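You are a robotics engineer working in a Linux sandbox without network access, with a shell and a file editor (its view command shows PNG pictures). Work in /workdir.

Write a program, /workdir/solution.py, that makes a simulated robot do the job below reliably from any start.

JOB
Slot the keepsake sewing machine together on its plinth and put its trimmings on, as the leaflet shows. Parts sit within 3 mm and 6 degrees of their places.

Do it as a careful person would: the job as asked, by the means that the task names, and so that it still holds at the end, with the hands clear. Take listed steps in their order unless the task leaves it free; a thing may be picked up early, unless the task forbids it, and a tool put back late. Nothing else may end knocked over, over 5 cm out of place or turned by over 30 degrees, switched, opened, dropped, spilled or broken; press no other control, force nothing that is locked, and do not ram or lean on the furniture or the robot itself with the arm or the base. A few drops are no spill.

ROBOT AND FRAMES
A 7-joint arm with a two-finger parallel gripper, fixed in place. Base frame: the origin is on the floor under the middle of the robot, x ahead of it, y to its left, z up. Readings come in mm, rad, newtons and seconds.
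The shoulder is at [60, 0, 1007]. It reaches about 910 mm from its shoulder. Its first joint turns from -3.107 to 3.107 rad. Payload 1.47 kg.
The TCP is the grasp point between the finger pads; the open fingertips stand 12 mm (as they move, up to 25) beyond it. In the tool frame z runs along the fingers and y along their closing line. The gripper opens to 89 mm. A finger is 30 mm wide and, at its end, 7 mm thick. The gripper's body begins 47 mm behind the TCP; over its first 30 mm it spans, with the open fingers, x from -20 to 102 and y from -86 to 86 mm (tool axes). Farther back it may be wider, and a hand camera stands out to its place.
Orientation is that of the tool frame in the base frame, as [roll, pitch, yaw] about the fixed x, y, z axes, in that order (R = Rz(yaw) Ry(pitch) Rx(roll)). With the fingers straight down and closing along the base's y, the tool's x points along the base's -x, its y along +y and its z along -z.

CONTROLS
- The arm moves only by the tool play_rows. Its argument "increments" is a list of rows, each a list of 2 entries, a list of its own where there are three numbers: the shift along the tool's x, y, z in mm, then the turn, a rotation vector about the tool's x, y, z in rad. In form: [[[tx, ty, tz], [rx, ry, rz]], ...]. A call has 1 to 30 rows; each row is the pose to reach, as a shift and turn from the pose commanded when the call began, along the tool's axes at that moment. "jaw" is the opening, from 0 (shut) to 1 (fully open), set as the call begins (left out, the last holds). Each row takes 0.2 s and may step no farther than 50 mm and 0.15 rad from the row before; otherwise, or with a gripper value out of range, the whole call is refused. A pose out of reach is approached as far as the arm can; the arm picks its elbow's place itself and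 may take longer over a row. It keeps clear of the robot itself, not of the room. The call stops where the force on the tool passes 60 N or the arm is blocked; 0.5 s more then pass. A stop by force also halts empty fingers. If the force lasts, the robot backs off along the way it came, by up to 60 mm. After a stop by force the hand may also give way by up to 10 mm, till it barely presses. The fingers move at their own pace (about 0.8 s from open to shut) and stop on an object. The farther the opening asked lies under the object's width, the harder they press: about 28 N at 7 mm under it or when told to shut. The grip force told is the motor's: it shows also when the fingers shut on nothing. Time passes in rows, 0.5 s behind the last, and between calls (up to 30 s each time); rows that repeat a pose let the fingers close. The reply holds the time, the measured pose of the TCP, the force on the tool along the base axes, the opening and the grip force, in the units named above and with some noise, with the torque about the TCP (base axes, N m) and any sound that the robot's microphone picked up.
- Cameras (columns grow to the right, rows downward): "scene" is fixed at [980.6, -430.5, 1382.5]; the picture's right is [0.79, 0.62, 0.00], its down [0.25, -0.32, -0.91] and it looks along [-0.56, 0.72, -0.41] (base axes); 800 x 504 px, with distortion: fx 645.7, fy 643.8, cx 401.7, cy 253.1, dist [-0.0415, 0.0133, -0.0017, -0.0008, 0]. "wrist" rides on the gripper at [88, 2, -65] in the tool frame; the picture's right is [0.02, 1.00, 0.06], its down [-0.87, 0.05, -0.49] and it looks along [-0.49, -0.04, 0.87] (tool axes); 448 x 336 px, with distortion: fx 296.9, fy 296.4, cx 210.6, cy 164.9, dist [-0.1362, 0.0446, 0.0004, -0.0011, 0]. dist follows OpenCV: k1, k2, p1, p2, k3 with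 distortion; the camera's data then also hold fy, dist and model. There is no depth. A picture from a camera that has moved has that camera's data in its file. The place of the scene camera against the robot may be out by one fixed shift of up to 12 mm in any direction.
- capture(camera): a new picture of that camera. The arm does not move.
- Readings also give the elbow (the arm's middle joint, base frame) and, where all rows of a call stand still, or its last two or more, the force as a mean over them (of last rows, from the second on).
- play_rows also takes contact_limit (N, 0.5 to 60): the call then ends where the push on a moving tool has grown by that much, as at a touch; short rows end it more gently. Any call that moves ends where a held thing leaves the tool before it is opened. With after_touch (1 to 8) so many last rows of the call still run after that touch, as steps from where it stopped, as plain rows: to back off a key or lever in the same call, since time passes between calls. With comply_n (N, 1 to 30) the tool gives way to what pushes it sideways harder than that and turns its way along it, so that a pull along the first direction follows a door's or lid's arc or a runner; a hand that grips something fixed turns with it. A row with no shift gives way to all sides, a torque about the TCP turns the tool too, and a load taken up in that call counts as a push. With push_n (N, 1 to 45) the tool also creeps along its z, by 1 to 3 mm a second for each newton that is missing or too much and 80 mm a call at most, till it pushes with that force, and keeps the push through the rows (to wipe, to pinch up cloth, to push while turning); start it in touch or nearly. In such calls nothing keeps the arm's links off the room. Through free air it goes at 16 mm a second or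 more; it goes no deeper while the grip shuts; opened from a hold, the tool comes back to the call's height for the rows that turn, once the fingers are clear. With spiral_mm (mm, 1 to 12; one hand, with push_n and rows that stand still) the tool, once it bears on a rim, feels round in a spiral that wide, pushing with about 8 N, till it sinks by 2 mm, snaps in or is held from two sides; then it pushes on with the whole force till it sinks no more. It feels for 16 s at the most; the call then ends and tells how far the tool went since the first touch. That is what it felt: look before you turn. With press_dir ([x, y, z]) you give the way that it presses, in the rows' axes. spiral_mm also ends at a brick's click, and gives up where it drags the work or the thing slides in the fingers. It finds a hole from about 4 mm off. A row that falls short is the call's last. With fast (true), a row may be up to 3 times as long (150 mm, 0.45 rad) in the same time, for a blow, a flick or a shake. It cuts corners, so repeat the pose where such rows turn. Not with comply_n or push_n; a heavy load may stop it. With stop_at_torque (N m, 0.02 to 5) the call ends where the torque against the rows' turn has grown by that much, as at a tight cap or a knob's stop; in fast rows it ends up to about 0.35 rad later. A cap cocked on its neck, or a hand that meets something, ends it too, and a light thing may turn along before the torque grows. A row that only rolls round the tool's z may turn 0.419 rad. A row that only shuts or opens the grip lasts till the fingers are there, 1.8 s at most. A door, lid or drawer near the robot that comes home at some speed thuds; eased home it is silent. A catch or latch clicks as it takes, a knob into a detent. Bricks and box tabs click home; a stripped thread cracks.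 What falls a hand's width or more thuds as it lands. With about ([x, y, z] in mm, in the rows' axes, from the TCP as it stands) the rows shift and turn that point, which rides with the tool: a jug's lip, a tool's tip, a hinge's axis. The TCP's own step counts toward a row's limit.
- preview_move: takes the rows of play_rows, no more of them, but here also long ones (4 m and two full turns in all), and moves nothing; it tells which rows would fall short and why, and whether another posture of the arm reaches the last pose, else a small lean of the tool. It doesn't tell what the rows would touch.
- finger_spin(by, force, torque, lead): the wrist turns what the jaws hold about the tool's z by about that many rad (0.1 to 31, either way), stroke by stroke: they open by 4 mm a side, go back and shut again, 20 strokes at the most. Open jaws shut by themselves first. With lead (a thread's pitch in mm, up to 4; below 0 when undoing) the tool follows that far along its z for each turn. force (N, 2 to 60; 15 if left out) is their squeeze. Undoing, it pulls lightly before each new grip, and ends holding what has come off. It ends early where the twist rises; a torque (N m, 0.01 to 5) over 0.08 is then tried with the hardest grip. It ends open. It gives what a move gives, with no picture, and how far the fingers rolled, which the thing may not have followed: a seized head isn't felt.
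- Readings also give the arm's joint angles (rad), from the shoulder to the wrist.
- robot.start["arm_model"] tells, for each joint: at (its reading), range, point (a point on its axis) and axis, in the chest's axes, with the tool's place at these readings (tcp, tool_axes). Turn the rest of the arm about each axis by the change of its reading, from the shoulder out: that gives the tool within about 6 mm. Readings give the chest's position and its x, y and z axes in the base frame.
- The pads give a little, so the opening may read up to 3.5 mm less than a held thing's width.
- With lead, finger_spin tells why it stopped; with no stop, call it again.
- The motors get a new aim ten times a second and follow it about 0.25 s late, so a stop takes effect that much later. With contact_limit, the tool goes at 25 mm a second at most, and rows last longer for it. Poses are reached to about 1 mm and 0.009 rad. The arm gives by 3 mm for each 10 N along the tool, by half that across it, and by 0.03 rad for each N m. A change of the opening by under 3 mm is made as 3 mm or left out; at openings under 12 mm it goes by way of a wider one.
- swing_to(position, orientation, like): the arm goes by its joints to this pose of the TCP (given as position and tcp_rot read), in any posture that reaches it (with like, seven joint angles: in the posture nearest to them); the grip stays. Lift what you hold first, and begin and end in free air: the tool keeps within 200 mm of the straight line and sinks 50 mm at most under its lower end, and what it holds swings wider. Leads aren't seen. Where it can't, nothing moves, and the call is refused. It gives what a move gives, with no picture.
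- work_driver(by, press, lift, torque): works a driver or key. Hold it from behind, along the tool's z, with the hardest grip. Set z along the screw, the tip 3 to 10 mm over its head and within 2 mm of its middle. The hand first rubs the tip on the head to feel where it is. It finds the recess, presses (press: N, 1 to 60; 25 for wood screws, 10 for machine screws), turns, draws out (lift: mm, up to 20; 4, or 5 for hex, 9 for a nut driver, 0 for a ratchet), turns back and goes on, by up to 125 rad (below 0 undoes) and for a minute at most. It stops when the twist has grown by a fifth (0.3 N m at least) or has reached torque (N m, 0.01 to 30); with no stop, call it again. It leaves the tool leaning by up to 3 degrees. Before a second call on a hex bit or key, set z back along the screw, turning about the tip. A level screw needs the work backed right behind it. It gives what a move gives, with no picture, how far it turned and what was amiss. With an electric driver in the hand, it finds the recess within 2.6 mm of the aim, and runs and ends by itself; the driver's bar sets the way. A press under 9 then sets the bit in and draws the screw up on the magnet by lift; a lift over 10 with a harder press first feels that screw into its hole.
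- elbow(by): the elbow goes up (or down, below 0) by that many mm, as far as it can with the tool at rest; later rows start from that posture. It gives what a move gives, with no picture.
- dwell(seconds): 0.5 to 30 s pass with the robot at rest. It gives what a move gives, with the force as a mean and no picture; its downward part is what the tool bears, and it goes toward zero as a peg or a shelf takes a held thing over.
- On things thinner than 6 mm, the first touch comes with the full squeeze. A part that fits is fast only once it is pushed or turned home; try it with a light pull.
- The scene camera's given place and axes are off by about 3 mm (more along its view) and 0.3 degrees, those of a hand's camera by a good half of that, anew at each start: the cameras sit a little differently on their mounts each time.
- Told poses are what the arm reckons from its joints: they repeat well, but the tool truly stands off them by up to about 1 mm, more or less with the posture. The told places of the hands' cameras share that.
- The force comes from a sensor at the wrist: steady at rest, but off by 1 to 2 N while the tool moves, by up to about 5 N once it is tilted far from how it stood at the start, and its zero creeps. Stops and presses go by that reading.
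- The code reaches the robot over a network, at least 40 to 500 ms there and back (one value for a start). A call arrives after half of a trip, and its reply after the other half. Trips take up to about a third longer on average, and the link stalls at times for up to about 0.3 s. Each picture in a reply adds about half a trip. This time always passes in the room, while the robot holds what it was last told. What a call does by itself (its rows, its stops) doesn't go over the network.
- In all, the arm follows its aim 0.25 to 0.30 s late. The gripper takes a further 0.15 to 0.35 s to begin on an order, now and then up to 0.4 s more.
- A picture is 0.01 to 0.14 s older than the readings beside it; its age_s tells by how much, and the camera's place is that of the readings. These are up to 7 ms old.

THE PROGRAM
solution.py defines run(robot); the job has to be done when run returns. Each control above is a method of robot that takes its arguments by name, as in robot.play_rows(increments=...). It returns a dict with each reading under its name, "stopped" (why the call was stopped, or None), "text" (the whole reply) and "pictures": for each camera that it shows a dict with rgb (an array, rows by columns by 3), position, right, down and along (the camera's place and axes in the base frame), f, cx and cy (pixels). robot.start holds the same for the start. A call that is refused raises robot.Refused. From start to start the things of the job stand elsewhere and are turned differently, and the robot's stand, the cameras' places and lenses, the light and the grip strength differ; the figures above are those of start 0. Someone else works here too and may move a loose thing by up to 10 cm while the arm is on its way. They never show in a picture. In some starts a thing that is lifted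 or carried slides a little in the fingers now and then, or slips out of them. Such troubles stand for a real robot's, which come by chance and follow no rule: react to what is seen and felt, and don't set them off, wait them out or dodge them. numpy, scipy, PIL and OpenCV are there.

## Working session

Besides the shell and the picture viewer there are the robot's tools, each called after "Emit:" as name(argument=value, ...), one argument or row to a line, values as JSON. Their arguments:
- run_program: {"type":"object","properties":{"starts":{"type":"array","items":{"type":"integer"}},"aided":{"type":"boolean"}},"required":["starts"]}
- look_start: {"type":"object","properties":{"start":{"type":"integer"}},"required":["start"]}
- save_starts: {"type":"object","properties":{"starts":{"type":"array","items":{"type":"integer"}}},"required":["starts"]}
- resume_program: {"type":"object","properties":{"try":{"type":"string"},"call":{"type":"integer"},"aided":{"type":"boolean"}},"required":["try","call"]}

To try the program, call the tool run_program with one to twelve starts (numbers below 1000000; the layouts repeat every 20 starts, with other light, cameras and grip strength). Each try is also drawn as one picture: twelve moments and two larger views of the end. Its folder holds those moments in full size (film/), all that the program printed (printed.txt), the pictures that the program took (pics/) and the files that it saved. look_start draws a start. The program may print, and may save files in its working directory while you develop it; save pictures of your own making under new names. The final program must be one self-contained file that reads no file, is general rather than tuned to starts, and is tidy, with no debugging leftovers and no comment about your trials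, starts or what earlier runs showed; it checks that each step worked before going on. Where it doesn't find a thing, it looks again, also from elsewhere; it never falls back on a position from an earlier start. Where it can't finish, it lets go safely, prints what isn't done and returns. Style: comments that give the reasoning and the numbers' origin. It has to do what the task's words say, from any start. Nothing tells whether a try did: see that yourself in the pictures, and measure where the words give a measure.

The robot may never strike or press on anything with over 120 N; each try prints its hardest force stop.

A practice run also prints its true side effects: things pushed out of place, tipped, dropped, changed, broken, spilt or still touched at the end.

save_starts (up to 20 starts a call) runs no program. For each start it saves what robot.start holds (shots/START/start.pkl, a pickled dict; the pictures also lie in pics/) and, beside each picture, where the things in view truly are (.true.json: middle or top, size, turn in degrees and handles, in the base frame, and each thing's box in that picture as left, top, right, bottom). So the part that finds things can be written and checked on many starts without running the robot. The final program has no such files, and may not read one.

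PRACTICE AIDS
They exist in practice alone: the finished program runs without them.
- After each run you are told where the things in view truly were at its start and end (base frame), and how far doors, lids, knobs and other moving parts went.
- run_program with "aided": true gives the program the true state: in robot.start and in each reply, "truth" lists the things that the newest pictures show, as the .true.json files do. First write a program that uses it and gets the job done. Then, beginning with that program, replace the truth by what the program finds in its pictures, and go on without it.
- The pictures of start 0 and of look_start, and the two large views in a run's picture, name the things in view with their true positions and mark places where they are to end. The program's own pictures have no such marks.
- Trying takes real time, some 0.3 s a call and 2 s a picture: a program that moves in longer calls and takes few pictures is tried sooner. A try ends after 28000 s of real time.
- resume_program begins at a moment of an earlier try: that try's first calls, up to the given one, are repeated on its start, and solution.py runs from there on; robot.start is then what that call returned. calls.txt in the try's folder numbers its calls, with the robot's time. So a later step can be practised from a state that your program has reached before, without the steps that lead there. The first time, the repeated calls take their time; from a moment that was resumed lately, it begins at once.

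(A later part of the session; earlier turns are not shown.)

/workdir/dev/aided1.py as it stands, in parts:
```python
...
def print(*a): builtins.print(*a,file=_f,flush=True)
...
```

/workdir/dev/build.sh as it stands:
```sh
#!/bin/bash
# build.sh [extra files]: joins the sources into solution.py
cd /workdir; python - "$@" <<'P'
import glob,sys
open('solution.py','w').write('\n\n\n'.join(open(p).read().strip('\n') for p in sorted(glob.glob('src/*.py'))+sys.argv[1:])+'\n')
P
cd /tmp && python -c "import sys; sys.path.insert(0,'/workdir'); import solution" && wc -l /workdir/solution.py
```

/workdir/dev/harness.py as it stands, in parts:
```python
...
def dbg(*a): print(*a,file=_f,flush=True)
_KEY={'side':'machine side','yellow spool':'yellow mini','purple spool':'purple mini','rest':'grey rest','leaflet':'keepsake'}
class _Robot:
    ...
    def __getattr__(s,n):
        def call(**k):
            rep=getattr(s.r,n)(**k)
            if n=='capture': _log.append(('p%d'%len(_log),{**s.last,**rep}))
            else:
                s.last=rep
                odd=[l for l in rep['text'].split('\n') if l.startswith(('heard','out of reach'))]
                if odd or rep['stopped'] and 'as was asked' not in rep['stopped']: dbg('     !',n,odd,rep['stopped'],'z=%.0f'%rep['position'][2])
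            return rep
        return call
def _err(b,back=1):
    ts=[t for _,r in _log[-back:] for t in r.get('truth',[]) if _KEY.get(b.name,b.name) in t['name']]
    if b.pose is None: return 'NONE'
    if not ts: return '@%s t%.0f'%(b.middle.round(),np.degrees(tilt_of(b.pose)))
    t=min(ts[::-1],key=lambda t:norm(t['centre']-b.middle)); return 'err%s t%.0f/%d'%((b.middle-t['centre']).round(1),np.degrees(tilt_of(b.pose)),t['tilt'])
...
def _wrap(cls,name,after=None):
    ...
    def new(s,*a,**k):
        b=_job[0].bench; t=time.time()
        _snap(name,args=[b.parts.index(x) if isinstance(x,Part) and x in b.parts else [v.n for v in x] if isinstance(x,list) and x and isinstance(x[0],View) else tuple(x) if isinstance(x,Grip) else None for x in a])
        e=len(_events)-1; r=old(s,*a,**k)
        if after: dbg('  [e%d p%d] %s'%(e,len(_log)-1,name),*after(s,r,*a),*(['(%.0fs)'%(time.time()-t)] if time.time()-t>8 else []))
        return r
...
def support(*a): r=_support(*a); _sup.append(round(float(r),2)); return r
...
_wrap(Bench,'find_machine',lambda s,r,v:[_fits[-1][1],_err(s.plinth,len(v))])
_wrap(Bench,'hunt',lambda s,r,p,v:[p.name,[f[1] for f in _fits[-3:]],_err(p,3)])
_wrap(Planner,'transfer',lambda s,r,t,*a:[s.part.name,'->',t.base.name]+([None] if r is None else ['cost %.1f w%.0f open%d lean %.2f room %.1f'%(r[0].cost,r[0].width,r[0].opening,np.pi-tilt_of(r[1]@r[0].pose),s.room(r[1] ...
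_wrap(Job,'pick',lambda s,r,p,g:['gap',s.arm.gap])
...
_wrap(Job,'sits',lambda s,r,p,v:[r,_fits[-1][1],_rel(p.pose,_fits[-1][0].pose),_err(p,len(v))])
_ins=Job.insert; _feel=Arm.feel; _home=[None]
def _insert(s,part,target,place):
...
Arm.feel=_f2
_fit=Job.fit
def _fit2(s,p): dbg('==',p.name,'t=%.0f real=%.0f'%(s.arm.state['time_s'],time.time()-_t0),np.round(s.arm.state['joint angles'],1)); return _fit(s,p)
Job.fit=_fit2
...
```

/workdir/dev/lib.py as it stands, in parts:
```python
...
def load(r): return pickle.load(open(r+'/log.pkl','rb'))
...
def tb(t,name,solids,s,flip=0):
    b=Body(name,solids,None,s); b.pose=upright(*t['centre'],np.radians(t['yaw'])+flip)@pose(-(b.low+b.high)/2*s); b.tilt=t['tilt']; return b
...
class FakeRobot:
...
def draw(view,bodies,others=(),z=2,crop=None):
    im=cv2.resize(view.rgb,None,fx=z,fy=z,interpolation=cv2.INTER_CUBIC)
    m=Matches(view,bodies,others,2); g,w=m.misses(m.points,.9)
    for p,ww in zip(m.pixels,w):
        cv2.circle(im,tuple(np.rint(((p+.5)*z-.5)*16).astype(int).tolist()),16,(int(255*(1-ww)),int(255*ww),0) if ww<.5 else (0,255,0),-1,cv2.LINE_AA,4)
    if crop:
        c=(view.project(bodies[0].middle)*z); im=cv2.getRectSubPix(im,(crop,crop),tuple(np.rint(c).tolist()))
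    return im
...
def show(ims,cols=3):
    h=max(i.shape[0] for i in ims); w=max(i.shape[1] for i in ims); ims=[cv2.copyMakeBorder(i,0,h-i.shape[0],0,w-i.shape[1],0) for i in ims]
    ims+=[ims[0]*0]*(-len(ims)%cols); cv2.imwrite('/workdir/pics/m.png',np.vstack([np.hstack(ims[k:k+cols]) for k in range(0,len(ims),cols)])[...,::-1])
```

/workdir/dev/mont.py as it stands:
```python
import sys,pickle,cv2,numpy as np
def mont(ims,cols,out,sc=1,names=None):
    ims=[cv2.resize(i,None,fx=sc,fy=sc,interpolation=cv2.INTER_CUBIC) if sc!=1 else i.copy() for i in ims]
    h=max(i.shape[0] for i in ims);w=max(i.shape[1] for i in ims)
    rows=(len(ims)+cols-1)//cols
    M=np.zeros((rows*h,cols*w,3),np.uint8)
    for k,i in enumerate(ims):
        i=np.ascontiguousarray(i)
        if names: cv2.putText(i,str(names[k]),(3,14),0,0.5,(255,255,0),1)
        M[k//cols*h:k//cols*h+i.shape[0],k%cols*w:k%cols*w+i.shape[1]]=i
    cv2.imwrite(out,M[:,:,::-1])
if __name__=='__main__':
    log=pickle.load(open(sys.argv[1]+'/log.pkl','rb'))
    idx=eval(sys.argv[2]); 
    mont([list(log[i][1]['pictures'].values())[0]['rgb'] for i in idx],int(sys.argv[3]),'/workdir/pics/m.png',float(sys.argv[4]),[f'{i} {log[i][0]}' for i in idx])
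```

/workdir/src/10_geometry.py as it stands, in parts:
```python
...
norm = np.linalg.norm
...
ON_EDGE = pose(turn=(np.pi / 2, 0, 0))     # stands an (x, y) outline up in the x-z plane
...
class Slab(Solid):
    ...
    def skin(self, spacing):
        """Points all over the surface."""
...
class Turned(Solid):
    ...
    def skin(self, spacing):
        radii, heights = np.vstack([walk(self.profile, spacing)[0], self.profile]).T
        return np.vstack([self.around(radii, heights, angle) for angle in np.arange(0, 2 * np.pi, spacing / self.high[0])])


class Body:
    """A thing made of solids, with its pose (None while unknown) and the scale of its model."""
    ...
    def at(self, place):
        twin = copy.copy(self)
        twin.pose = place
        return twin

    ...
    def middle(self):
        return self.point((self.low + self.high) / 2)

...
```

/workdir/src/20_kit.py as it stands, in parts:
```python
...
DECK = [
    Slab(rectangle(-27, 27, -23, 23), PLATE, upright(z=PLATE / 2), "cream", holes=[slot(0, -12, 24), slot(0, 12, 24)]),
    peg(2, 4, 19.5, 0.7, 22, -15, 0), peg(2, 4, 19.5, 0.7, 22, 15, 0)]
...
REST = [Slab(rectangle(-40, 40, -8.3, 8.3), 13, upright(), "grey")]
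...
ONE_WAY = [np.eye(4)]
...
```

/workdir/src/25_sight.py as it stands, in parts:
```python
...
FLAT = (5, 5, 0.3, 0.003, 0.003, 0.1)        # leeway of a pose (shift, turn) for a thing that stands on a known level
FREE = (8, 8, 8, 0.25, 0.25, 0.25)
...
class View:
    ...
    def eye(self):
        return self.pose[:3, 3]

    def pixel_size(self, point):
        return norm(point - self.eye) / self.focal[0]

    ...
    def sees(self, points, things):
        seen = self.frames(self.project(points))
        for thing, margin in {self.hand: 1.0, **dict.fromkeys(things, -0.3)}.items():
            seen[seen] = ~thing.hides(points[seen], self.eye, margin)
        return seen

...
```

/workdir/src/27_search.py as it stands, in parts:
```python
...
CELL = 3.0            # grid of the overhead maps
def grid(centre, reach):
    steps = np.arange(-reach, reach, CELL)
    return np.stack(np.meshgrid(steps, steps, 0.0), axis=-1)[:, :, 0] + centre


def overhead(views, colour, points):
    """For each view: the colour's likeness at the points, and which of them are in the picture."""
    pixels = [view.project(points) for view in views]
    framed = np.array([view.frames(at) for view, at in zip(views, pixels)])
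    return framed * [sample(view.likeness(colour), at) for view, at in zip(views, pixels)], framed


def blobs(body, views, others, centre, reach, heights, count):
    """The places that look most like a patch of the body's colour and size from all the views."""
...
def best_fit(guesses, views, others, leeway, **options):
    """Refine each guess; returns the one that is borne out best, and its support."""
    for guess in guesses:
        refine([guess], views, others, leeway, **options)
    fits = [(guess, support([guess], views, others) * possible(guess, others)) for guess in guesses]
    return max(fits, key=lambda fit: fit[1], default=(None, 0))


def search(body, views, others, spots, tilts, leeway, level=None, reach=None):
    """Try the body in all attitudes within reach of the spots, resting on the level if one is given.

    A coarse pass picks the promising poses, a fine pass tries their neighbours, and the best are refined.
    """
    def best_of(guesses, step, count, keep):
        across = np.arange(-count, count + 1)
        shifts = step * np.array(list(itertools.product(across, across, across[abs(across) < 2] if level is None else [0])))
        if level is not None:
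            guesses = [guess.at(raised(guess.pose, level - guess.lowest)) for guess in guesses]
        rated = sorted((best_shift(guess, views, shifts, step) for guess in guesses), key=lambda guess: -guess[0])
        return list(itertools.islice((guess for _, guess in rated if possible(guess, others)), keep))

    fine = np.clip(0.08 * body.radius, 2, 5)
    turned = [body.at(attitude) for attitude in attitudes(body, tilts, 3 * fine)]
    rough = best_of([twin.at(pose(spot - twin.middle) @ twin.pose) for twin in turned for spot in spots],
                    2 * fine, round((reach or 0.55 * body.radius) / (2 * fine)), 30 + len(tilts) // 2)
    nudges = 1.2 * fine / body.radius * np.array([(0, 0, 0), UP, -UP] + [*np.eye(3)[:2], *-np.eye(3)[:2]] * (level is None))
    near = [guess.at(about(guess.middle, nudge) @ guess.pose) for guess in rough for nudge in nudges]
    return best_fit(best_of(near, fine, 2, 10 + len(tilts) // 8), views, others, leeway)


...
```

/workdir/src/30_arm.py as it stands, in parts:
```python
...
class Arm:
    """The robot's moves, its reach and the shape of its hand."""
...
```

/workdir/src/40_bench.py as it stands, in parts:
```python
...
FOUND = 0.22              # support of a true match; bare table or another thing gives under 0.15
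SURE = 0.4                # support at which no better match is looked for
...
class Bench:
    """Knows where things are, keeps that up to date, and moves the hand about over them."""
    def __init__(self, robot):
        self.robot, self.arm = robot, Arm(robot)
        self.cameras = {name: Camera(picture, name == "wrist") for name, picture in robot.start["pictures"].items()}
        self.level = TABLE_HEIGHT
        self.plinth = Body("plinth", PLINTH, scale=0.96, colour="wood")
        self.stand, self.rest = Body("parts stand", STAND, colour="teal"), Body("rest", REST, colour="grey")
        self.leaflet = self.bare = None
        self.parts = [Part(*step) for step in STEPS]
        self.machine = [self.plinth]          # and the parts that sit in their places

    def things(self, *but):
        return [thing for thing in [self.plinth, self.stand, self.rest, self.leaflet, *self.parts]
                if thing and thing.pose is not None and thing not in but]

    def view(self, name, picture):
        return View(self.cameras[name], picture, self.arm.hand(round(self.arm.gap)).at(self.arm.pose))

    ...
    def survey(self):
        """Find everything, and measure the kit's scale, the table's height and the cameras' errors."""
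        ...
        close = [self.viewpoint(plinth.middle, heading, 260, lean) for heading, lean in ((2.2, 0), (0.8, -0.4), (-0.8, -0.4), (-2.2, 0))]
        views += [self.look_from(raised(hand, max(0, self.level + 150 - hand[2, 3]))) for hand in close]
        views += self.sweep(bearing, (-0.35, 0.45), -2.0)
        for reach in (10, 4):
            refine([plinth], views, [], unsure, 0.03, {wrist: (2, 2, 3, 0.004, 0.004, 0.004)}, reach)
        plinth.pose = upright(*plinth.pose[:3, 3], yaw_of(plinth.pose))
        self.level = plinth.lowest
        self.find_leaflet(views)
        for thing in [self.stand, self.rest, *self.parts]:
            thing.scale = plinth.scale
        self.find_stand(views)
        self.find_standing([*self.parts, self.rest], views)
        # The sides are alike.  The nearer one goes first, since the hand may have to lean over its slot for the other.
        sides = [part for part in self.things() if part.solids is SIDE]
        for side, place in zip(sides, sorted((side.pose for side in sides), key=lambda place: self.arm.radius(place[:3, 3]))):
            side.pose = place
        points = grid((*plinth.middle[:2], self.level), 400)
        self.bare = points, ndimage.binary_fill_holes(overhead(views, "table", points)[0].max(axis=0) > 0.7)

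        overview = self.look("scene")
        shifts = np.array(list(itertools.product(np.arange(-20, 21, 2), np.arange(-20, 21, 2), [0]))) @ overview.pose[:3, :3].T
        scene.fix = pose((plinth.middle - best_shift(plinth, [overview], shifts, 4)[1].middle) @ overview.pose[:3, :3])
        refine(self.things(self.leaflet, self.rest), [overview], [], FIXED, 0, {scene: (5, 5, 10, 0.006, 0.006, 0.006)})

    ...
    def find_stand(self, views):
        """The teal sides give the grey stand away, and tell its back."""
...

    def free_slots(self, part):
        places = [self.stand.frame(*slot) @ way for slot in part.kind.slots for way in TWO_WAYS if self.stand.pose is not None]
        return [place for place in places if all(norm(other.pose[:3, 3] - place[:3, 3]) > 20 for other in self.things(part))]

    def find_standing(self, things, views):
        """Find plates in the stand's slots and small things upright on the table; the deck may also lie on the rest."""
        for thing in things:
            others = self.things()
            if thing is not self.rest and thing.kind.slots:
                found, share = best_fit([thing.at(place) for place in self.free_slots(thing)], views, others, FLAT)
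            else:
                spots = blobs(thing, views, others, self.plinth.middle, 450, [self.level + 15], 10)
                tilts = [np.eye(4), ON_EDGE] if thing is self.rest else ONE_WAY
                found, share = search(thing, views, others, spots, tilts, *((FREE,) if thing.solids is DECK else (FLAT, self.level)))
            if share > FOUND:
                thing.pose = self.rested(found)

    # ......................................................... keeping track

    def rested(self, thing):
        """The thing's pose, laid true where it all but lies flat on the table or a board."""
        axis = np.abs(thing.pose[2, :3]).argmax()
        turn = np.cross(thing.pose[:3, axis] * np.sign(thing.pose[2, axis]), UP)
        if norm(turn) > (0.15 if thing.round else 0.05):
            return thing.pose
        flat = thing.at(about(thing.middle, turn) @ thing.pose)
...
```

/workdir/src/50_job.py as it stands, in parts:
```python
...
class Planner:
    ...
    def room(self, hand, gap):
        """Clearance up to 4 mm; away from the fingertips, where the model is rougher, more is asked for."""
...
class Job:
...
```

```bash
cd /workdir; python - <<'P'
import re
p='src/40_bench.py'; s=open(p).read()
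s=s.replace("""        points = grid((*plinth.middle[:2], self.level), 400)
        self.bare = points, ndimage.binary_fill_holes(overhead(views, "table", points)[0].max(axis=0) > 0.7)

""","\n")
s=s.replace("""            thing.scale = plinth.scale
        self.find_stand(views)
""","""            thing.scale = plinth.scale
        points = grid((*plinth.middle[:2], self.level), 480)
        self.bare = points, ndimage.binary_fill_holes(overhead(views, "table", points)[0].max(axis=0) > 0.7)
        self.find_stand(views)
""")
open(p,'w').write(s)
P
cat > dev/surv4.py <<'P'
import lib
from lib import *
ims=[]
for r in sys.argv[1:]:
    log=load('/workdir/runs/'+r); b=Bench(FakeRobot(log[0][1])); it=iter(log[1:])
    def look(name='wrist'):
        n,rep=next(it); b.arm.state=rep; return b.view(name,rep['pictures'][name])
    b.look=look; b.arm.go=lambda *a:None; b.arm.lift_elbow=lambda *a:None
    b.survey(); pts,m=b.bare; im=np.dstack([m*120]*3).astype(np.uint8)
    for t in b.things():
        q=np.rint((t.skin()[:,:2]-pts[0,0,:2])/CELL).astype(int).clip(0,len(m)-1); im[q[:,1],q[:,0]]=(255,0,0) if t is b.rest else (0,0,255) if t is b.leaflet else (0,255,0)
    ims.append(im); print(r,b.rest.pose is not None and b.rest.middle,[t['centre'] for t in log[0][1]['truth'] if 'rest' in t['name']])
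show(ims)
P
cd dev; ls ../runs; python surv4.py 010_start26 010_start28 010_start30
```

```text
002_start9
003_start11
004_start11
005_start1
005_start11
006_start31
007_start2
008_start20
008_start21
008_start24
008_start29
009_start23
009_start25
009_start26
009_start27
009_start28
009_start30
009_start31
009_start32
009_start33
009_start34
009_start37
009_start41
010_start26
010_start27
010_start28
010_start30
011_start8
012_start22
012_start26
012_start27
012_start30
013_start13
013_start14
013_start3
013_start4
013_start9
010_start26 [178.45 979.57 753.83] [[618.0, 345.0, 755.0]]
010_start28 [375.61 752.15 740.68] []
010_start30 [539.25 754.08 748.06] [[596.0, 161.0, 747.0]]
```

View /workdir/pics/m.png

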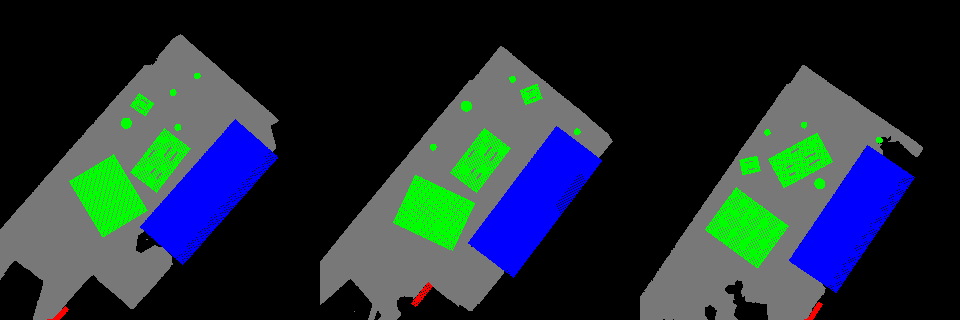

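```bash
cd /workdir; python - <<'P'
import json,glob,numpy as np
for i in range(20):
    T=[]
    for f in glob.glob(f'shots/{i}/pics/*.true.json'):
        d=json.load(open(f)); T+= d if isinstance(d,list) else d.get('things',d)
    r=[t for t in T if 'rest' in t['name']]; d=[t for t in T if 'deck' in t['name']]
    print(i,[(t['name'],t['centre'],t['size'],t['yaw'],t['tilt']) for t in r[:1]],[(t['centre'],t['yaw'],t['tilt']) for t in d[:1]])
print(set(t['name'] for i in range(20) for f in glob.glob(f'shots/{i}/pics/*.true.json') for t in (lambda d:d if isinstance(d,list) else d.get('things',d))(json.load(open(f)))))
P
```

```text
0 [] [([600.0, 414.0, 748.0], 112.0, 0)]
1 [] [([656.0, 235.0, 757.0], -26.0, 0)]
2 [('grey rest', [535.0, 241.0, 740.0], [76.0, 16.0, 13.0], -88.0, 0)] [([556.0, 314.0, 744.0], 16.0, 0)]
3 [] [([594.0, 320.0, 742.0], -14.0, 0)]
4 [] [([393.0, 199.0, 742.0], -39.0, 0)]
5 [] [([618.0, 9.0, 759.0], 43.0, 0)]
6 [('grey rest', [618.0, 345.0, 755.0], [74.0, 16.0, 11.0], -61.0, 90)] [([431.0, 340.0, 758.0], 34.0, 0)]
7 [] [([716.0, 220.0, 751.0], 24.0, 0)]
8 [] [([704.0, 150.0, 746.0], 159.0, 0)]
9 [('grey rest', [369.0, 424.0, 739.0], [76.0, 16.0, 12.0], -16.0, 0)] [([381.0, 310.0, 743.0], 26.0, 0)]
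10 [('grey rest', [596.0, 161.0, 747.0], [70.0, 15.0, 12.0], -4.0, 0)] [([348.0, 308.0, 752.0], -13.0, 0)]
11 [('grey rest', [564.0, 185.0, 753.0], [76.0, 16.0, 12.0], -65.0, 90)] [([478.0, 164.0, 755.0], 77.0, 0)]
12 [] [([539.0, 217.0, 754.0], -61.0, 12)]
13 [('grey rest', [608.0, 233.0, 756.0], [81.0, 17.0, 12.0], 16.0, 0)] [([543.0, 151.0, 761.0], 5.0, 0)]
14 [('grey rest', [594.0, 325.0, 750.0], [78.0, 17.0, 11.0], -77.0, 0)] [([619.0, 326.0, 763.0], 73.0, 14)]
15 [] [([510.0, 208.0, 749.0], 86.0, 0)]
16 [('grey rest', [747.0, 296.0, 755.0], [75.0, 16.0, 11.0], -59.0, 0)] [([529.0, 230.0, 760.0], 63.0, 0)]
17 [] [([536.0, 185.0, 750.0], -168.0, 0)]
18 [] [([409.0, 381.0, 759.0], -35.0, 0)]
19 [('grey rest', [618.0, 240.0, 745.0], [70.0, 15.0, 12.0], -65.0, 0)] [([418.0, 280.0, 749.0], 99.0, 0)]
{'yellow miniature spool', 'heart sign', 'spool deck', 'pink head plate', 'purple miniature spool', 'slotted plinth', 'hand wheel', 'grey parts stand', 'leaf spray', 'grey rest', 'small purple petal ring', 'machine side', 'large red petal ring', 'silver thimble', 'pink pincushion', 'small cream petal ring', 'keepsake leaflet'}
```

```bash
cd /workdir; python - <<'P'
p='src/40_bench.py'; s=open(p).read()
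s=s.replace("""                spots = blobs(thing, views, others, self.plinth.middle, 450, [self.level + 15], 10)
""","""                spots = self.on_table(blobs(thing, views, others, self.plinth.middle, 450, [self.level + 15], 60))[:10]
""")
s=s.replace("""    def free_slots(self, part):""",'''    def on_table(self, spots):
        """Those of the spots that have the table all round them; past its edges lies a room full of grey."""
        points, bare = self.bare
        column, row = np.rint((spots - points[0, 0])[:, :2] / CELL).astype(int).clip(0, len(bare) - 1).T
        return spots[ndimage.uniform_filter(bare.astype(float), 25)[row, column] > 0.6]

    def free_slots(self, part):''')
open(p,'w').write(s)
P
cd dev; (python surv4.py 010_start26 010_start28 010_start30 010_start27 012_start22 013_start13 013_start14 013_start9 013_start4 2>&1 | tail -20)
```

```text
010_start27 [666.89 280.43 746.34] [[670.0, 277.0, 746.0]]
012_start22 False []
013_start13 [606.65 233.89 755.23] [[608.0, 233.0, 756.0]]
013_start14 [593.67 324.86 750.09] [[594.0, 325.0, 750.0]]
Traceback (most recent call last):
  File "/workdir/dev/surv4.py", line 9, in <module>
    b.survey(); pts,m=b.bare; im=np.dstack([m*120]*3).astype(np.uint8)
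    ~~~~~~~~^^
  File "/workdir/src/40_bench.py", line 127, in survey
    views = self.sweep(bearing, (0.65, 0.25, -0.15, -0.55), 2.0)
  File "/workdir/src/40_bench.py", line 115, in sweep
    return [self.look_from(self.viewpoint(point, heading, 400)) for point in points]
            ~~~~~~~~~~~~~~^^^^^^^^^^^^^^^^^^^^^^^^^^^^^^^^^^^^^
  File "/workdir/src/40_bench.py", line 94, in look_from
    return self.look()
           ~~~~~~~~~^^
  File "/workdir/dev/surv4.py", line 7, in look
    n,rep=next(it); b.arm.state=rep; return b.view(name,rep['pictures'][name])
          ~~~~^^^^
StopIteration
```

View /workdir/pics/m.png

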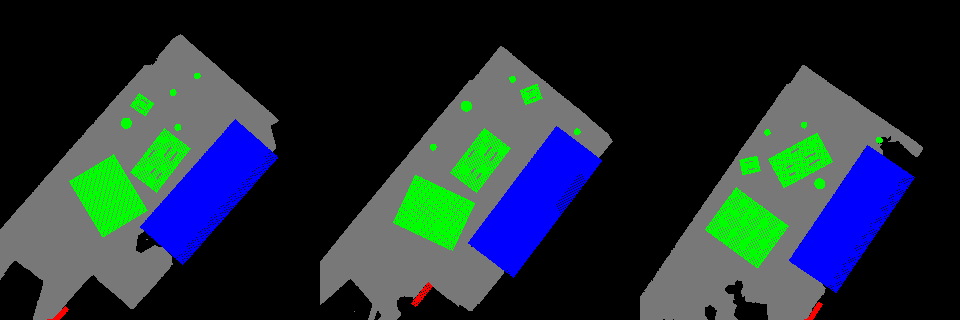

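```bash
cd /workdir/dev; python -c "
from lib import *
print(len(load('/workdir/runs/013_start9')))"; python surv4.py 010_start26 010_start28 010_start30
```

```text
1
010_start26 False [[618.0, 345.0, 755.0]]
010_start28 [741.04 224.17 740.68] []
010_start30 [672.06 278.75 746.31] [[596.0, 161.0, 747.0]]
```

```bash
cd /workdir/dev; cat > rest1.py <<'P'
import lib
from lib import *
ims=[]
for r in sys.argv[1:]:
    log=load('/workdir/runs/'+r); b=Bench(FakeRobot(log[0][1])); it=iter(log[1:]); VS=[]
    def look(name='wrist'):
        n,rep=next(it); b.arm.state=rep; v=b.view(name,rep['pictures'][name]); v.rgb=rep['pictures'][name]['rgb']; VS.append(v); return v
    b.look=look; b.arm.go=lambda *a:None; b.arm.lift_elbow=lambda *a:None
    b.survey(); T=[t for _,rep in log for t in rep['truth'] if 'rest' in t['name']]
    print(r,b.rest.pose is not None and b.rest.middle,T[:1])
    views=VS[:-1]; others=b.things(b.rest)
    sp=b.on_table(blobs(b.rest, views, others, b.plinth.middle, 450, [b.level + 15], 60)); print(sp[:12,:2].round().tolist())
    t=tb(T[0],'rest',REST,b.plinth.scale); print(best_fit([t],views,others,FLAT)[1], b.rest.pose is not None and support([b.rest],views,others))
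    vs=sorted(views,key=lambda v:-v.sees(t.skin(),others).mean()/v.pixel_size(t.middle))[:3]
    ims+=[draw(v,[t],others,2,300) for v in vs]
    if b.rest.pose is not None: ims.append(draw(max(views,key=lambda v:v.sees(b.rest.skin(),others).mean()/v.pixel_size(b.rest.middle)),[b.rest],others,2,300))
    else: ims.append(ims[0]*0)
show(ims,4)
P
python rest1.py 010_start26 010_start28 010_start30
```

```text
010_start26 False [{'name': 'grey rest', 'centre': [618.0, 345.0, 755.0], 'size': [74.0, 16.0, 11.0], 'yaw': -61.0, 'tilt': 90, 'foot_top_z': [747.0, 763.0]}]
[[162.0, 689.0], [618.0, 338.0], [435.0, 344.0], [531.0, 422.0], [216.0, 824.0], [471.0, 437.0], [369.0, 401.0]]
0.18416393305772308 False
010_start28 [741.04 224.17 740.68] [{'name': 'grey rest', 'centre': [745.0, 221.0, 743.0], 'size': [71.0, 15.0, 12.0], 'yaw': -45.0, 'tilt': 90, 'foot_top_z': [736.0, 751.0]}]
[[248.0, 574.0], [776.0, 259.0], [737.0, 223.0], [686.0, 160.0], [215.0, 676.0], [329.0, 697.0], [488.0, 346.0], [632.0, 109.0], [524.0, 301.0], [260.0, 667.0], [650.0, 223.0], [266.0, 796.0]]
0.27955705026131755 0.26632755480573966
010_start30 [672.06 278.75 746.31] [{'name': 'grey rest', 'centre': [596.0, 161.0, 747.0], 'size': [70.0, 15.0, 12.0], 'yaw': -4.0, 'tilt': 0, 'foot_top_z': [741.0, 753.0]}]
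[[695.0, 257.0], [602.0, 164.0], [362.0, 314.0], [659.0, 296.0], [191.0, 605.0], [200.0, 674.0], [239.0, 665.0], [377.0, 677.0], [158.0, 662.0], [584.0, 275.0], [506.0, 137.0], [470.0, 248.0]]
0.25626024512373724 0.22429808794669576
```

View /workdir/pics/m.png

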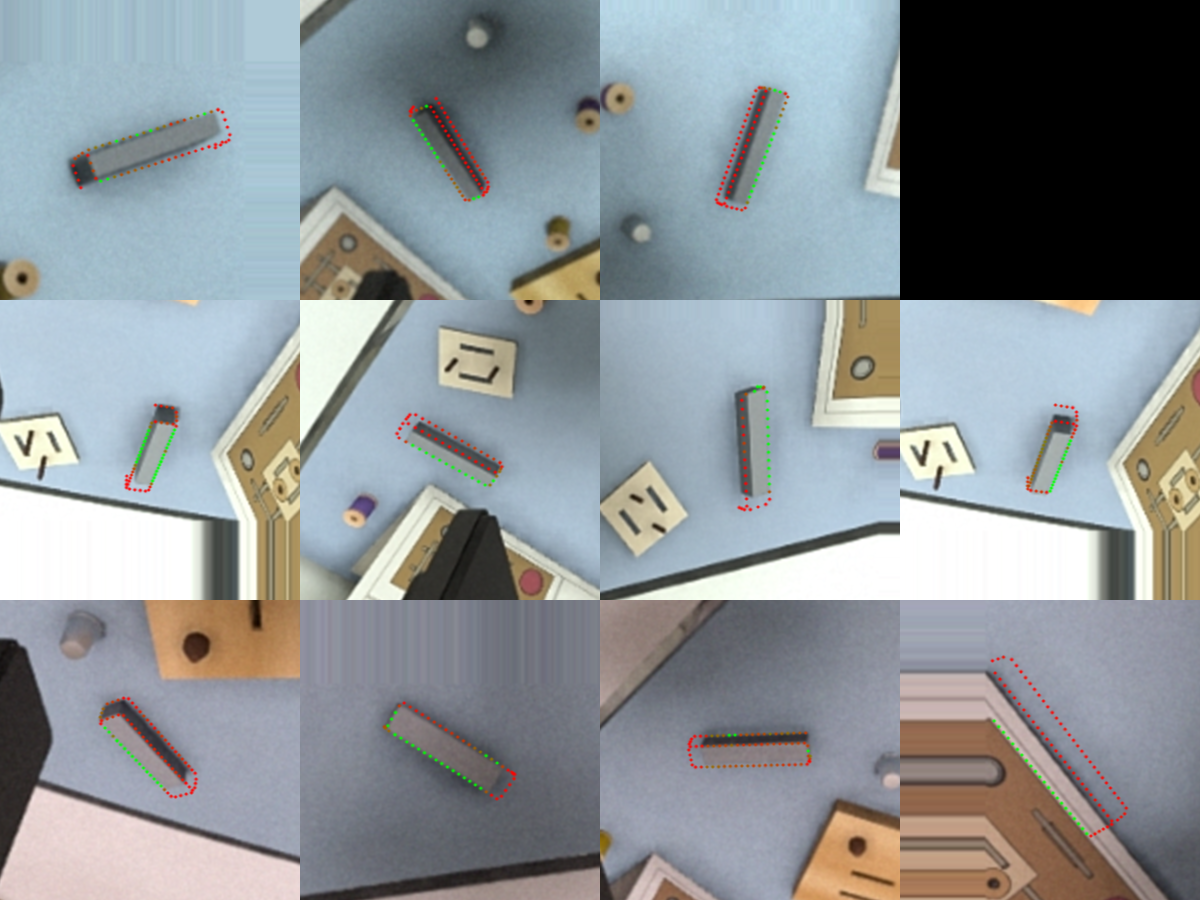

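```bash
cd /workdir; python - <<'P'
p='src/27_search.py'; s=open(p).read()
s=s.replace("def search(body, views, others, spots, tilts, leeway, level=None, reach=None):","def search(body, views, others, spots, tilts, leeway, level=None, reach=None, growth=0.0):")
s=s.replace("10 + len(tilts) // 8), views, others, leeway)","10 + len(tilts) // 8), views, others, leeway, growth=growth)")
open(p,'w').write(s)
p='src/40_bench.py'; s=open(p).read()
old=s[s.index("    def find_standing("):s.index("    # ......................................................... keeping track")]
new='''    def find_standing(self, things, views):
        """Find plates in the stand's slots and small things upright on the table."""
        for thing in things:
            others = self.things()
            if thing is not self.rest and thing.kind.slots:
                found, share = best_fit([thing.at(place) for place in self.free_slots(thing)], views, others, FLAT)
            else:
                spots = self.on_table(blobs(thing, views, others, self.plinth.middle, 450, [self.level + 15], 60))[:10]
                if thing is self.rest:            # it lies on either side, and has a size of its own
                    found, share = search(thing, views, others, spots, [np.eye(4), ON_EDGE], FLAT, self.level, growth=0.08)
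                elif thing.solids is DECK:        # it may lean on the rest
                    found, share = search(thing, views, others, spots, ONE_WAY, FREE)
                else:
                    found, share = search(thing, views, others, spots, ONE_WAY, FLAT, self.level)
            if share > FOUND:
                thing.pose, thing.scale = self.rested(found), found.scale

'''
s=s.replace(old,new)
s=s.replace("for thing in [self.stand, self.rest, *self.parts]:\n            thing.scale","for thing in [self.stand, *self.parts]:\n            thing.scale")
s=s.replace('Body("rest", REST, colour="grey")','Body("rest", REST, scale=0.93, colour="grey")')
open(p,'w').write(s)
P
cd dev; sed -i 's/print(best_fit(\[t\],views,others,FLAT)/print(best_fit([t],views,others,FLAT,growth=0.08)/' rest1.py; python rest1.py 010_start26 010_start28 010_start30 | grep -v '^\[\['
```

```text
010_start26 False [{'name': 'grey rest', 'centre': [618.0, 345.0, 755.0], 'size': [74.0, 16.0, 11.0], 'yaw': -61.0, 'tilt': 90, 'foot_top_z': [747.0, 763.0]}]
0.3225055528529522 False
010_start28 [746.01 222.26 739.86] [{'name': 'grey rest', 'centre': [745.0, 221.0, 743.0], 'size': [71.0, 15.0, 12.0], 'yaw': -45.0, 'tilt': 90, 'foot_top_z': [736.0, 751.0]}]
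0.42856809183223027 0.41296978473231805
010_start30 False [{'name': 'grey rest', 'centre': [596.0, 161.0, 747.0], 'size': [70.0, 15.0, 12.0], 'yaw': -4.0, 'tilt': 0, 'foot_top_z': [741.0, 753.0]}]
0.38492579719157244 False
```

```bash
cd /workdir; python - <<'P'
p='src/40_bench.py'; s=open(p).read()
old=s[s.index("    def find_standing("):s.index("    # ......................................................... keeping track")]
new='''    def standing_matches(self, thing, views):
        """Matches for a plate in the stand's slots, or for a small thing on the table, the likeliest first."""
        others = self.things()
        if thing is not self.rest and thing.kind.slots:
            yield best_fit([thing.at(place) for place in self.free_slots(thing)], views, others, FLAT)
            return
        for spot in self.on_table(blobs(thing, views, others, self.plinth.middle, 450, [self.level + 15], 60))[:10]:
            if thing is self.rest:            # it lies on either side, and has a size of its own
                yield search(thing, views, others, [spot], [np.eye(4), ON_EDGE], FLAT, self.level, growth=0.08)
            elif thing.solids is DECK:        # it may lean on the rest
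                yield search(thing, views, others, [spot], ONE_WAY, FREE)
            else:
                yield search(thing, views, others, [spot], ONE_WAY, FLAT, self.level)

    def find_standing(self, things, views):
        for thing in things:
            best, most = None, FOUND
            for found, share in self.standing_matches(thing, views):
                if share > most:
                    best, most = found, share
                if most > SURE:
                    break
            if best:
                thing.pose, thing.scale = self.rested(best), best.scale

'''
s=s.replace(old,new)
open(p,'w').write(s)
P
cd dev; cat > surv5.py <<'P'
import lib
from lib import *
K={'side':'machine side','yellow spool':'yellow mini','purple spool':'purple mini'}
_sm=Bench.standing_matches
def sm(s,t,v):
    for f in _sm(s,t,v): fits.setdefault(t.name[:4],[]).append(round(float(f[1]),2)); yield f
Bench.standing_matches=sm
for r in sys.argv[1:]:
    log=load('/workdir/runs/'+r); b=Bench(FakeRobot(log[0][1])); it=iter(log[1:]); t=time.time(); fits={}
    def look(name='wrist'):
        n,rep=next(it); b.arm.state=rep; return b.view(name,rep['pictures'][name])
    b.look=look; b.arm.go=lambda *a:None; b.arm.lift_elbow=lambda *a:None
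    b.survey(); T=[t for _,rep in log[:12] for t in rep['truth']]
    print(r,'%.0fs'%(time.time()-t),{k:fits[k] for k in ('spoo','yell','purp','thim','pinc','rest')})
    print('  ',[None if x.pose is None else round(float(min(norm(t['centre']-x.middle) for t in T if K.get(x.name,x.name) in t['name'])),1) for x in [b.plinth,b.stand,b.rest]+b.parts],flush=True)
P
python surv5.py 010_start26 010_start28 010_start30 010_start27 > /tmp/a.txt & python surv5.py 012_start22 013_start13 013_start14 013_start3 013_start4 > /tmp/b.txt; wait; cat /tmp/a.txt /tmp/b.txt
```

```text
010_start26 34s {'spoo': [0.64], 'yell': [0.54], 'purp': [0.11, 0.42], 'thim': [0.38, 0.0, 0.16, 0.07, 0.07, 0.13, 0.1, 0.09, 0.0, 0.0], 'pinc': [0.54], 'rest': [0.13, 0.08, 0.35, 0.16, 0.13, 0.01, 0.18, 0.04]}
   [2.8, 2.7, 5.7, 2.1, 1.8, 1.9, 2.1, 2.3, 2.3, 2.1, 1.7, 1.5, 2.7]
010_start28 25s {'spoo': [0.56], 'yell': [0.52], 'purp': [0.07, 0.35, 0.05, 0.09, 0.05], 'thim': [0.0, 0.38, 0.21, 0.1, 0.1, 0.09, 0.13, 0.15, 0.16, 0.01], 'pinc': [0.57], 'rest': [0.08, 0.15, 0.44]}
   [1.4, 1.1, 3.7, 2.1, 1.8, 1.3, 1.6, 1.6, 1.3, 1.7, 1.5, 1.3, 2.2]
010_start30 36s {'spoo': [0.72], 'yell': [0.41], 'purp': [0.08, 0.51], 'thim': [0.32, 0.0, 0.08, 0.17, 0.16, 0.11, 0.07, 0.0, 0.02, 0.04], 'pinc': [0.61], 'rest': [0.21, 0.39, 0.15, 0.35, 0.08, 0.06, 0.04, 0.01, 0.06, 0.05]}
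   [1.5, 1.9, 2.0, 1.5, 1.6, 1.7, 1.9, 1.4, 2.6, 1.4, 1.1, 2.0, 1.5]
010_start27 17s {'spoo': [0.62], 'yell': [0.58], 'purp': [0.08, 0.49], 'thim': [0.4, 0.23, 0.18, 0.0, 0.0, 0.11, 0.0, 0.0, 0.0, 0.0], 'pinc': [0.57], 'rest': [0.0, 0.0, 0.65]}
   [0.8, 0.5, 1.4, 0.8, 0.7, 0.7, 1.3, 1.5, 0.8, 0.8, 1.2, 1.6, 1.3]
012_start22 42s {'spoo': [0.08, 0.57], 'yell': [0.57], 'purp': [0.08, 0.43], 'thim': [0.37, 0.0, 0.1, 0.14, 0.09, 0.0, 0.1, 0.09, 0.09, 0.03], 'pinc': [0.46], 'rest': [0.27, 0.07, 0.09, 0.39, 0.39, 0.17, 0.1, 0.22, 0.2, 0.05]}
   [1.4, 1.3, 1.6, 0.7, 1.3, 1.3, 1.4, 1.3, 1.2, 1.1, 0.8, 0.6, 1.3]
013_start13 18s {'spoo': [0.61], 'yell': [0.52], 'purp': [0.46], 'thim': [0.44], 'pinc': [0.48], 'rest': [0.58]}
   [0.8, 2.0, 1.5, 0.9, 1.0, 1.0, 1.6, 2.1, 1.8, 1.8, 1.2, 1.2, 1.2]
013_start14 20s {'spoo': [0.6], 'yell': [0.63], 'purp': [0.08, 0.52], 'thim': [0.43], 'pinc': [0.61], 'rest': [0.46]}
   [1.0, 0.6, 0.4, 1.5, 1.3, 1.1, 1.5, 1.3, 0.6, 1.3, 1.3, 1.0, 0.8]
013_start3 21s {'spoo': [0.1, 0.65], 'yell': [0.58], 'purp': [0.09, 0.47], 'thim': [0.42], 'pinc': [0.53], 'rest': [0.0, 0.0, 0.56]}
   [2.6, 2.1, 2.8, 1.8, 1.9, 2.2, 2.9, 2.1, 1.8, 2.5, 1.7, 2.2, 1.7]
013_start4 25s {'spoo': [0.1, 0.0, 0.0, 0.06, 0.0, 0.0, 0.0, 0.08, 0.0, 0.0], 'yell': [0.62], 'purp': [0.09, 0.51], 'thim': [0.42], 'pinc': [0.54], 'rest': [0.0, 0.57]}
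   [1.3, 1.0, 1.1, 1.2, 1.1, 1.0, 1.5, None, 1.2, 1.0, 1.6, 0.6, 1.4]
```

```bash
cd /workdir; python - <<'P'
p='src/40_bench.py'; s=open(p).read()
s=s.replace("""        for spot in self.on_table(blobs(thing, views, others, self.plinth.middle, 450, [self.level + 15], 60))[:10]:
            if thing is self.rest:            # it lies on either side, and has a size of its own
""","""        spots = blobs(thing, views, others, self.plinth.middle, 450, [self.level + 15], 60)
        # A part may stand at the table's edge; for the rest, that grey edge itself would pass.
        for spot in spots[self.table_share(spots) > (0.6 if thing is self.rest else 0.1)][:10]:
            if thing is self.rest:            # it lies on either side, and has a size of its own
""")
old=s[s.index("    def on_table("):s.index("    def free_slots")]
s=s.replace(old,'''    def table_share(self, spots):
        """How much of the 75 mm square round each spot is table."""
        points, bare = self.bare
        column, row = np.rint((spots - points[0, 0])[:, :2] / CELL).astype(int).clip(0, len(bare) - 1).T
        return ndimage.uniform_filter(bare.astype(float), 25)[row, column]

''')
open(p,'w').write(s)
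P
cd dev; python surv5.py 013_start4 & python surv5.py 010_start28; wait
```

```text
013_start4 19s {'spoo': [0.66], 'yell': [0.62], 'purp': [0.09, 0.51], 'thim': [0.42], 'pinc': [0.54], 'rest': [0.0, 0.57]}
   [1.3, 1.0, 1.1, 1.2, 1.1, 1.0, 1.5, 1.1, 1.2, 1.0, 1.6, 0.6, 1.4]
010_start28 24s {'spoo': [0.56], 'yell': [0.52], 'purp': [0.07, 0.0, 0.35, 0.05, 0.09, 0.06, 0.05, 0.05], 'thim': [0.0, 0.0, 0.0, 0.09, 0.09, 0.38, 0.21, 0.0, 0.0, 0.11], 'pinc': [0.57], 'rest': [0.08, 0.15, 0.44]}
   [1.4, 1.1, 3.7, 2.1, 1.8, 1.3, 1.6, 1.6, 1.3, 1.7, 1.5, 1.3, 2.2]
```

```bash
cd /workdir; python - <<'P'
p='dev/harness.py'; s=open(p).read()
s=s.replace("""_wrap(Bench,'hunt',lambda s,r,p,v:[p.name,[f[1] for f in _fits[-3:]],_err(p,3)])""",
"""_wrap(Bench,'hunt',lambda s,r,p,near,v:[p.name,_err(p,3)])
_wrap(Bench,'identify',lambda s,r,p,v,c:[p.name,c.round(),'%.2f'%r[1],[f[1] for f in _fits[-4:]],r[0] and _err(r[0],3)])
_wrap(Bench,'take_stock',lambda s,r,p:['lost:']+[t.name for t in [s.stand,s.rest]+s.parts if t.pose is None])""")
s=s.replace("s.room(r[1]@r[0].pose,r[0].opening,s.others)","s.room(r[1]@r[0].pose,r[0].opening)")
old=s[s.index("_ins=Job.insert;"):s.index("_fit=Job.fit")]
new='''_feel=Arm.feel; _fl=[]
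def _f2(s,t,way,force):
    r=_feel(s,t,way,force); _fl.append((round(float(r)-4,1),np.round(s.state['ft_force']).astype(int).tolist()))
    if force!=10 and r>1.2: dbg('     feel',force,'short %.1f'%r,s.state['ft_force'])
    return r
Arm.feel=_f2
_press=Job.press
def _p2(s,home,*a):
    _fl.clear(); r=_press(s,home,*a); dbg('     press %.1f'%r,*_fl); return r
Job.press=_p2
'''
s=s.replace(old,new)
s=s.replace("""            if n=='capture': _log.append(('p%d'%len(_log),{**s.last,**rep}))
""","""            if n=='capture': _log.append(('p%d'%len(_log),{**s.last,**rep})); _moved(rep)
""")
s=s.replace("def _err(b,back=1):","""def _moved(rep):
    for t in rep.get('truth',[]):
        n=t['name']
        if 'side' in n or _cur and _KEY.get(_cur[0],_cur[0]) in n: _truth[n]=t['centre']; continue
        if n in _truth and norm(np.subtract(_truth[n],t['centre']))>2.5: dbg('     TRUTH moved',n,np.subtract(t['centre'],_truth[n]),'tilt',t['tilt']); _truth[n]=t['centre']
        _truth.setdefault(n,t['centre'])
_cur=[]
def _err(b,back=1):""")
s=s.replace("def _fit2(s,p): dbg(","def _fit2(s,p): _cur[:]=[p.name]; dbg(")
s=s.replace("else tuple(x) if isinstance(x,Grip) else None","else tuple(x) if isinstance(x,Grip) else x if isinstance(x,np.ndarray) else None")
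s=s.replace("if odd or rep['stopped'] and","if n=='swing_to' or odd or rep['stopped'] and")
open(p,'w').write(s)
P
rm dev/x_insert.py; dev/build.sh dev/harness.py
```

```text
1679 /workdir/solution.py
```

```bash
cd /workdir; sed -i 's/else 0.1)\]\[:10\]:/else 0.1)][:16]:/' src/40_bench.py; dev/build.sh dev/harness.py
```

```text
1679 /workdir/solution.py
```

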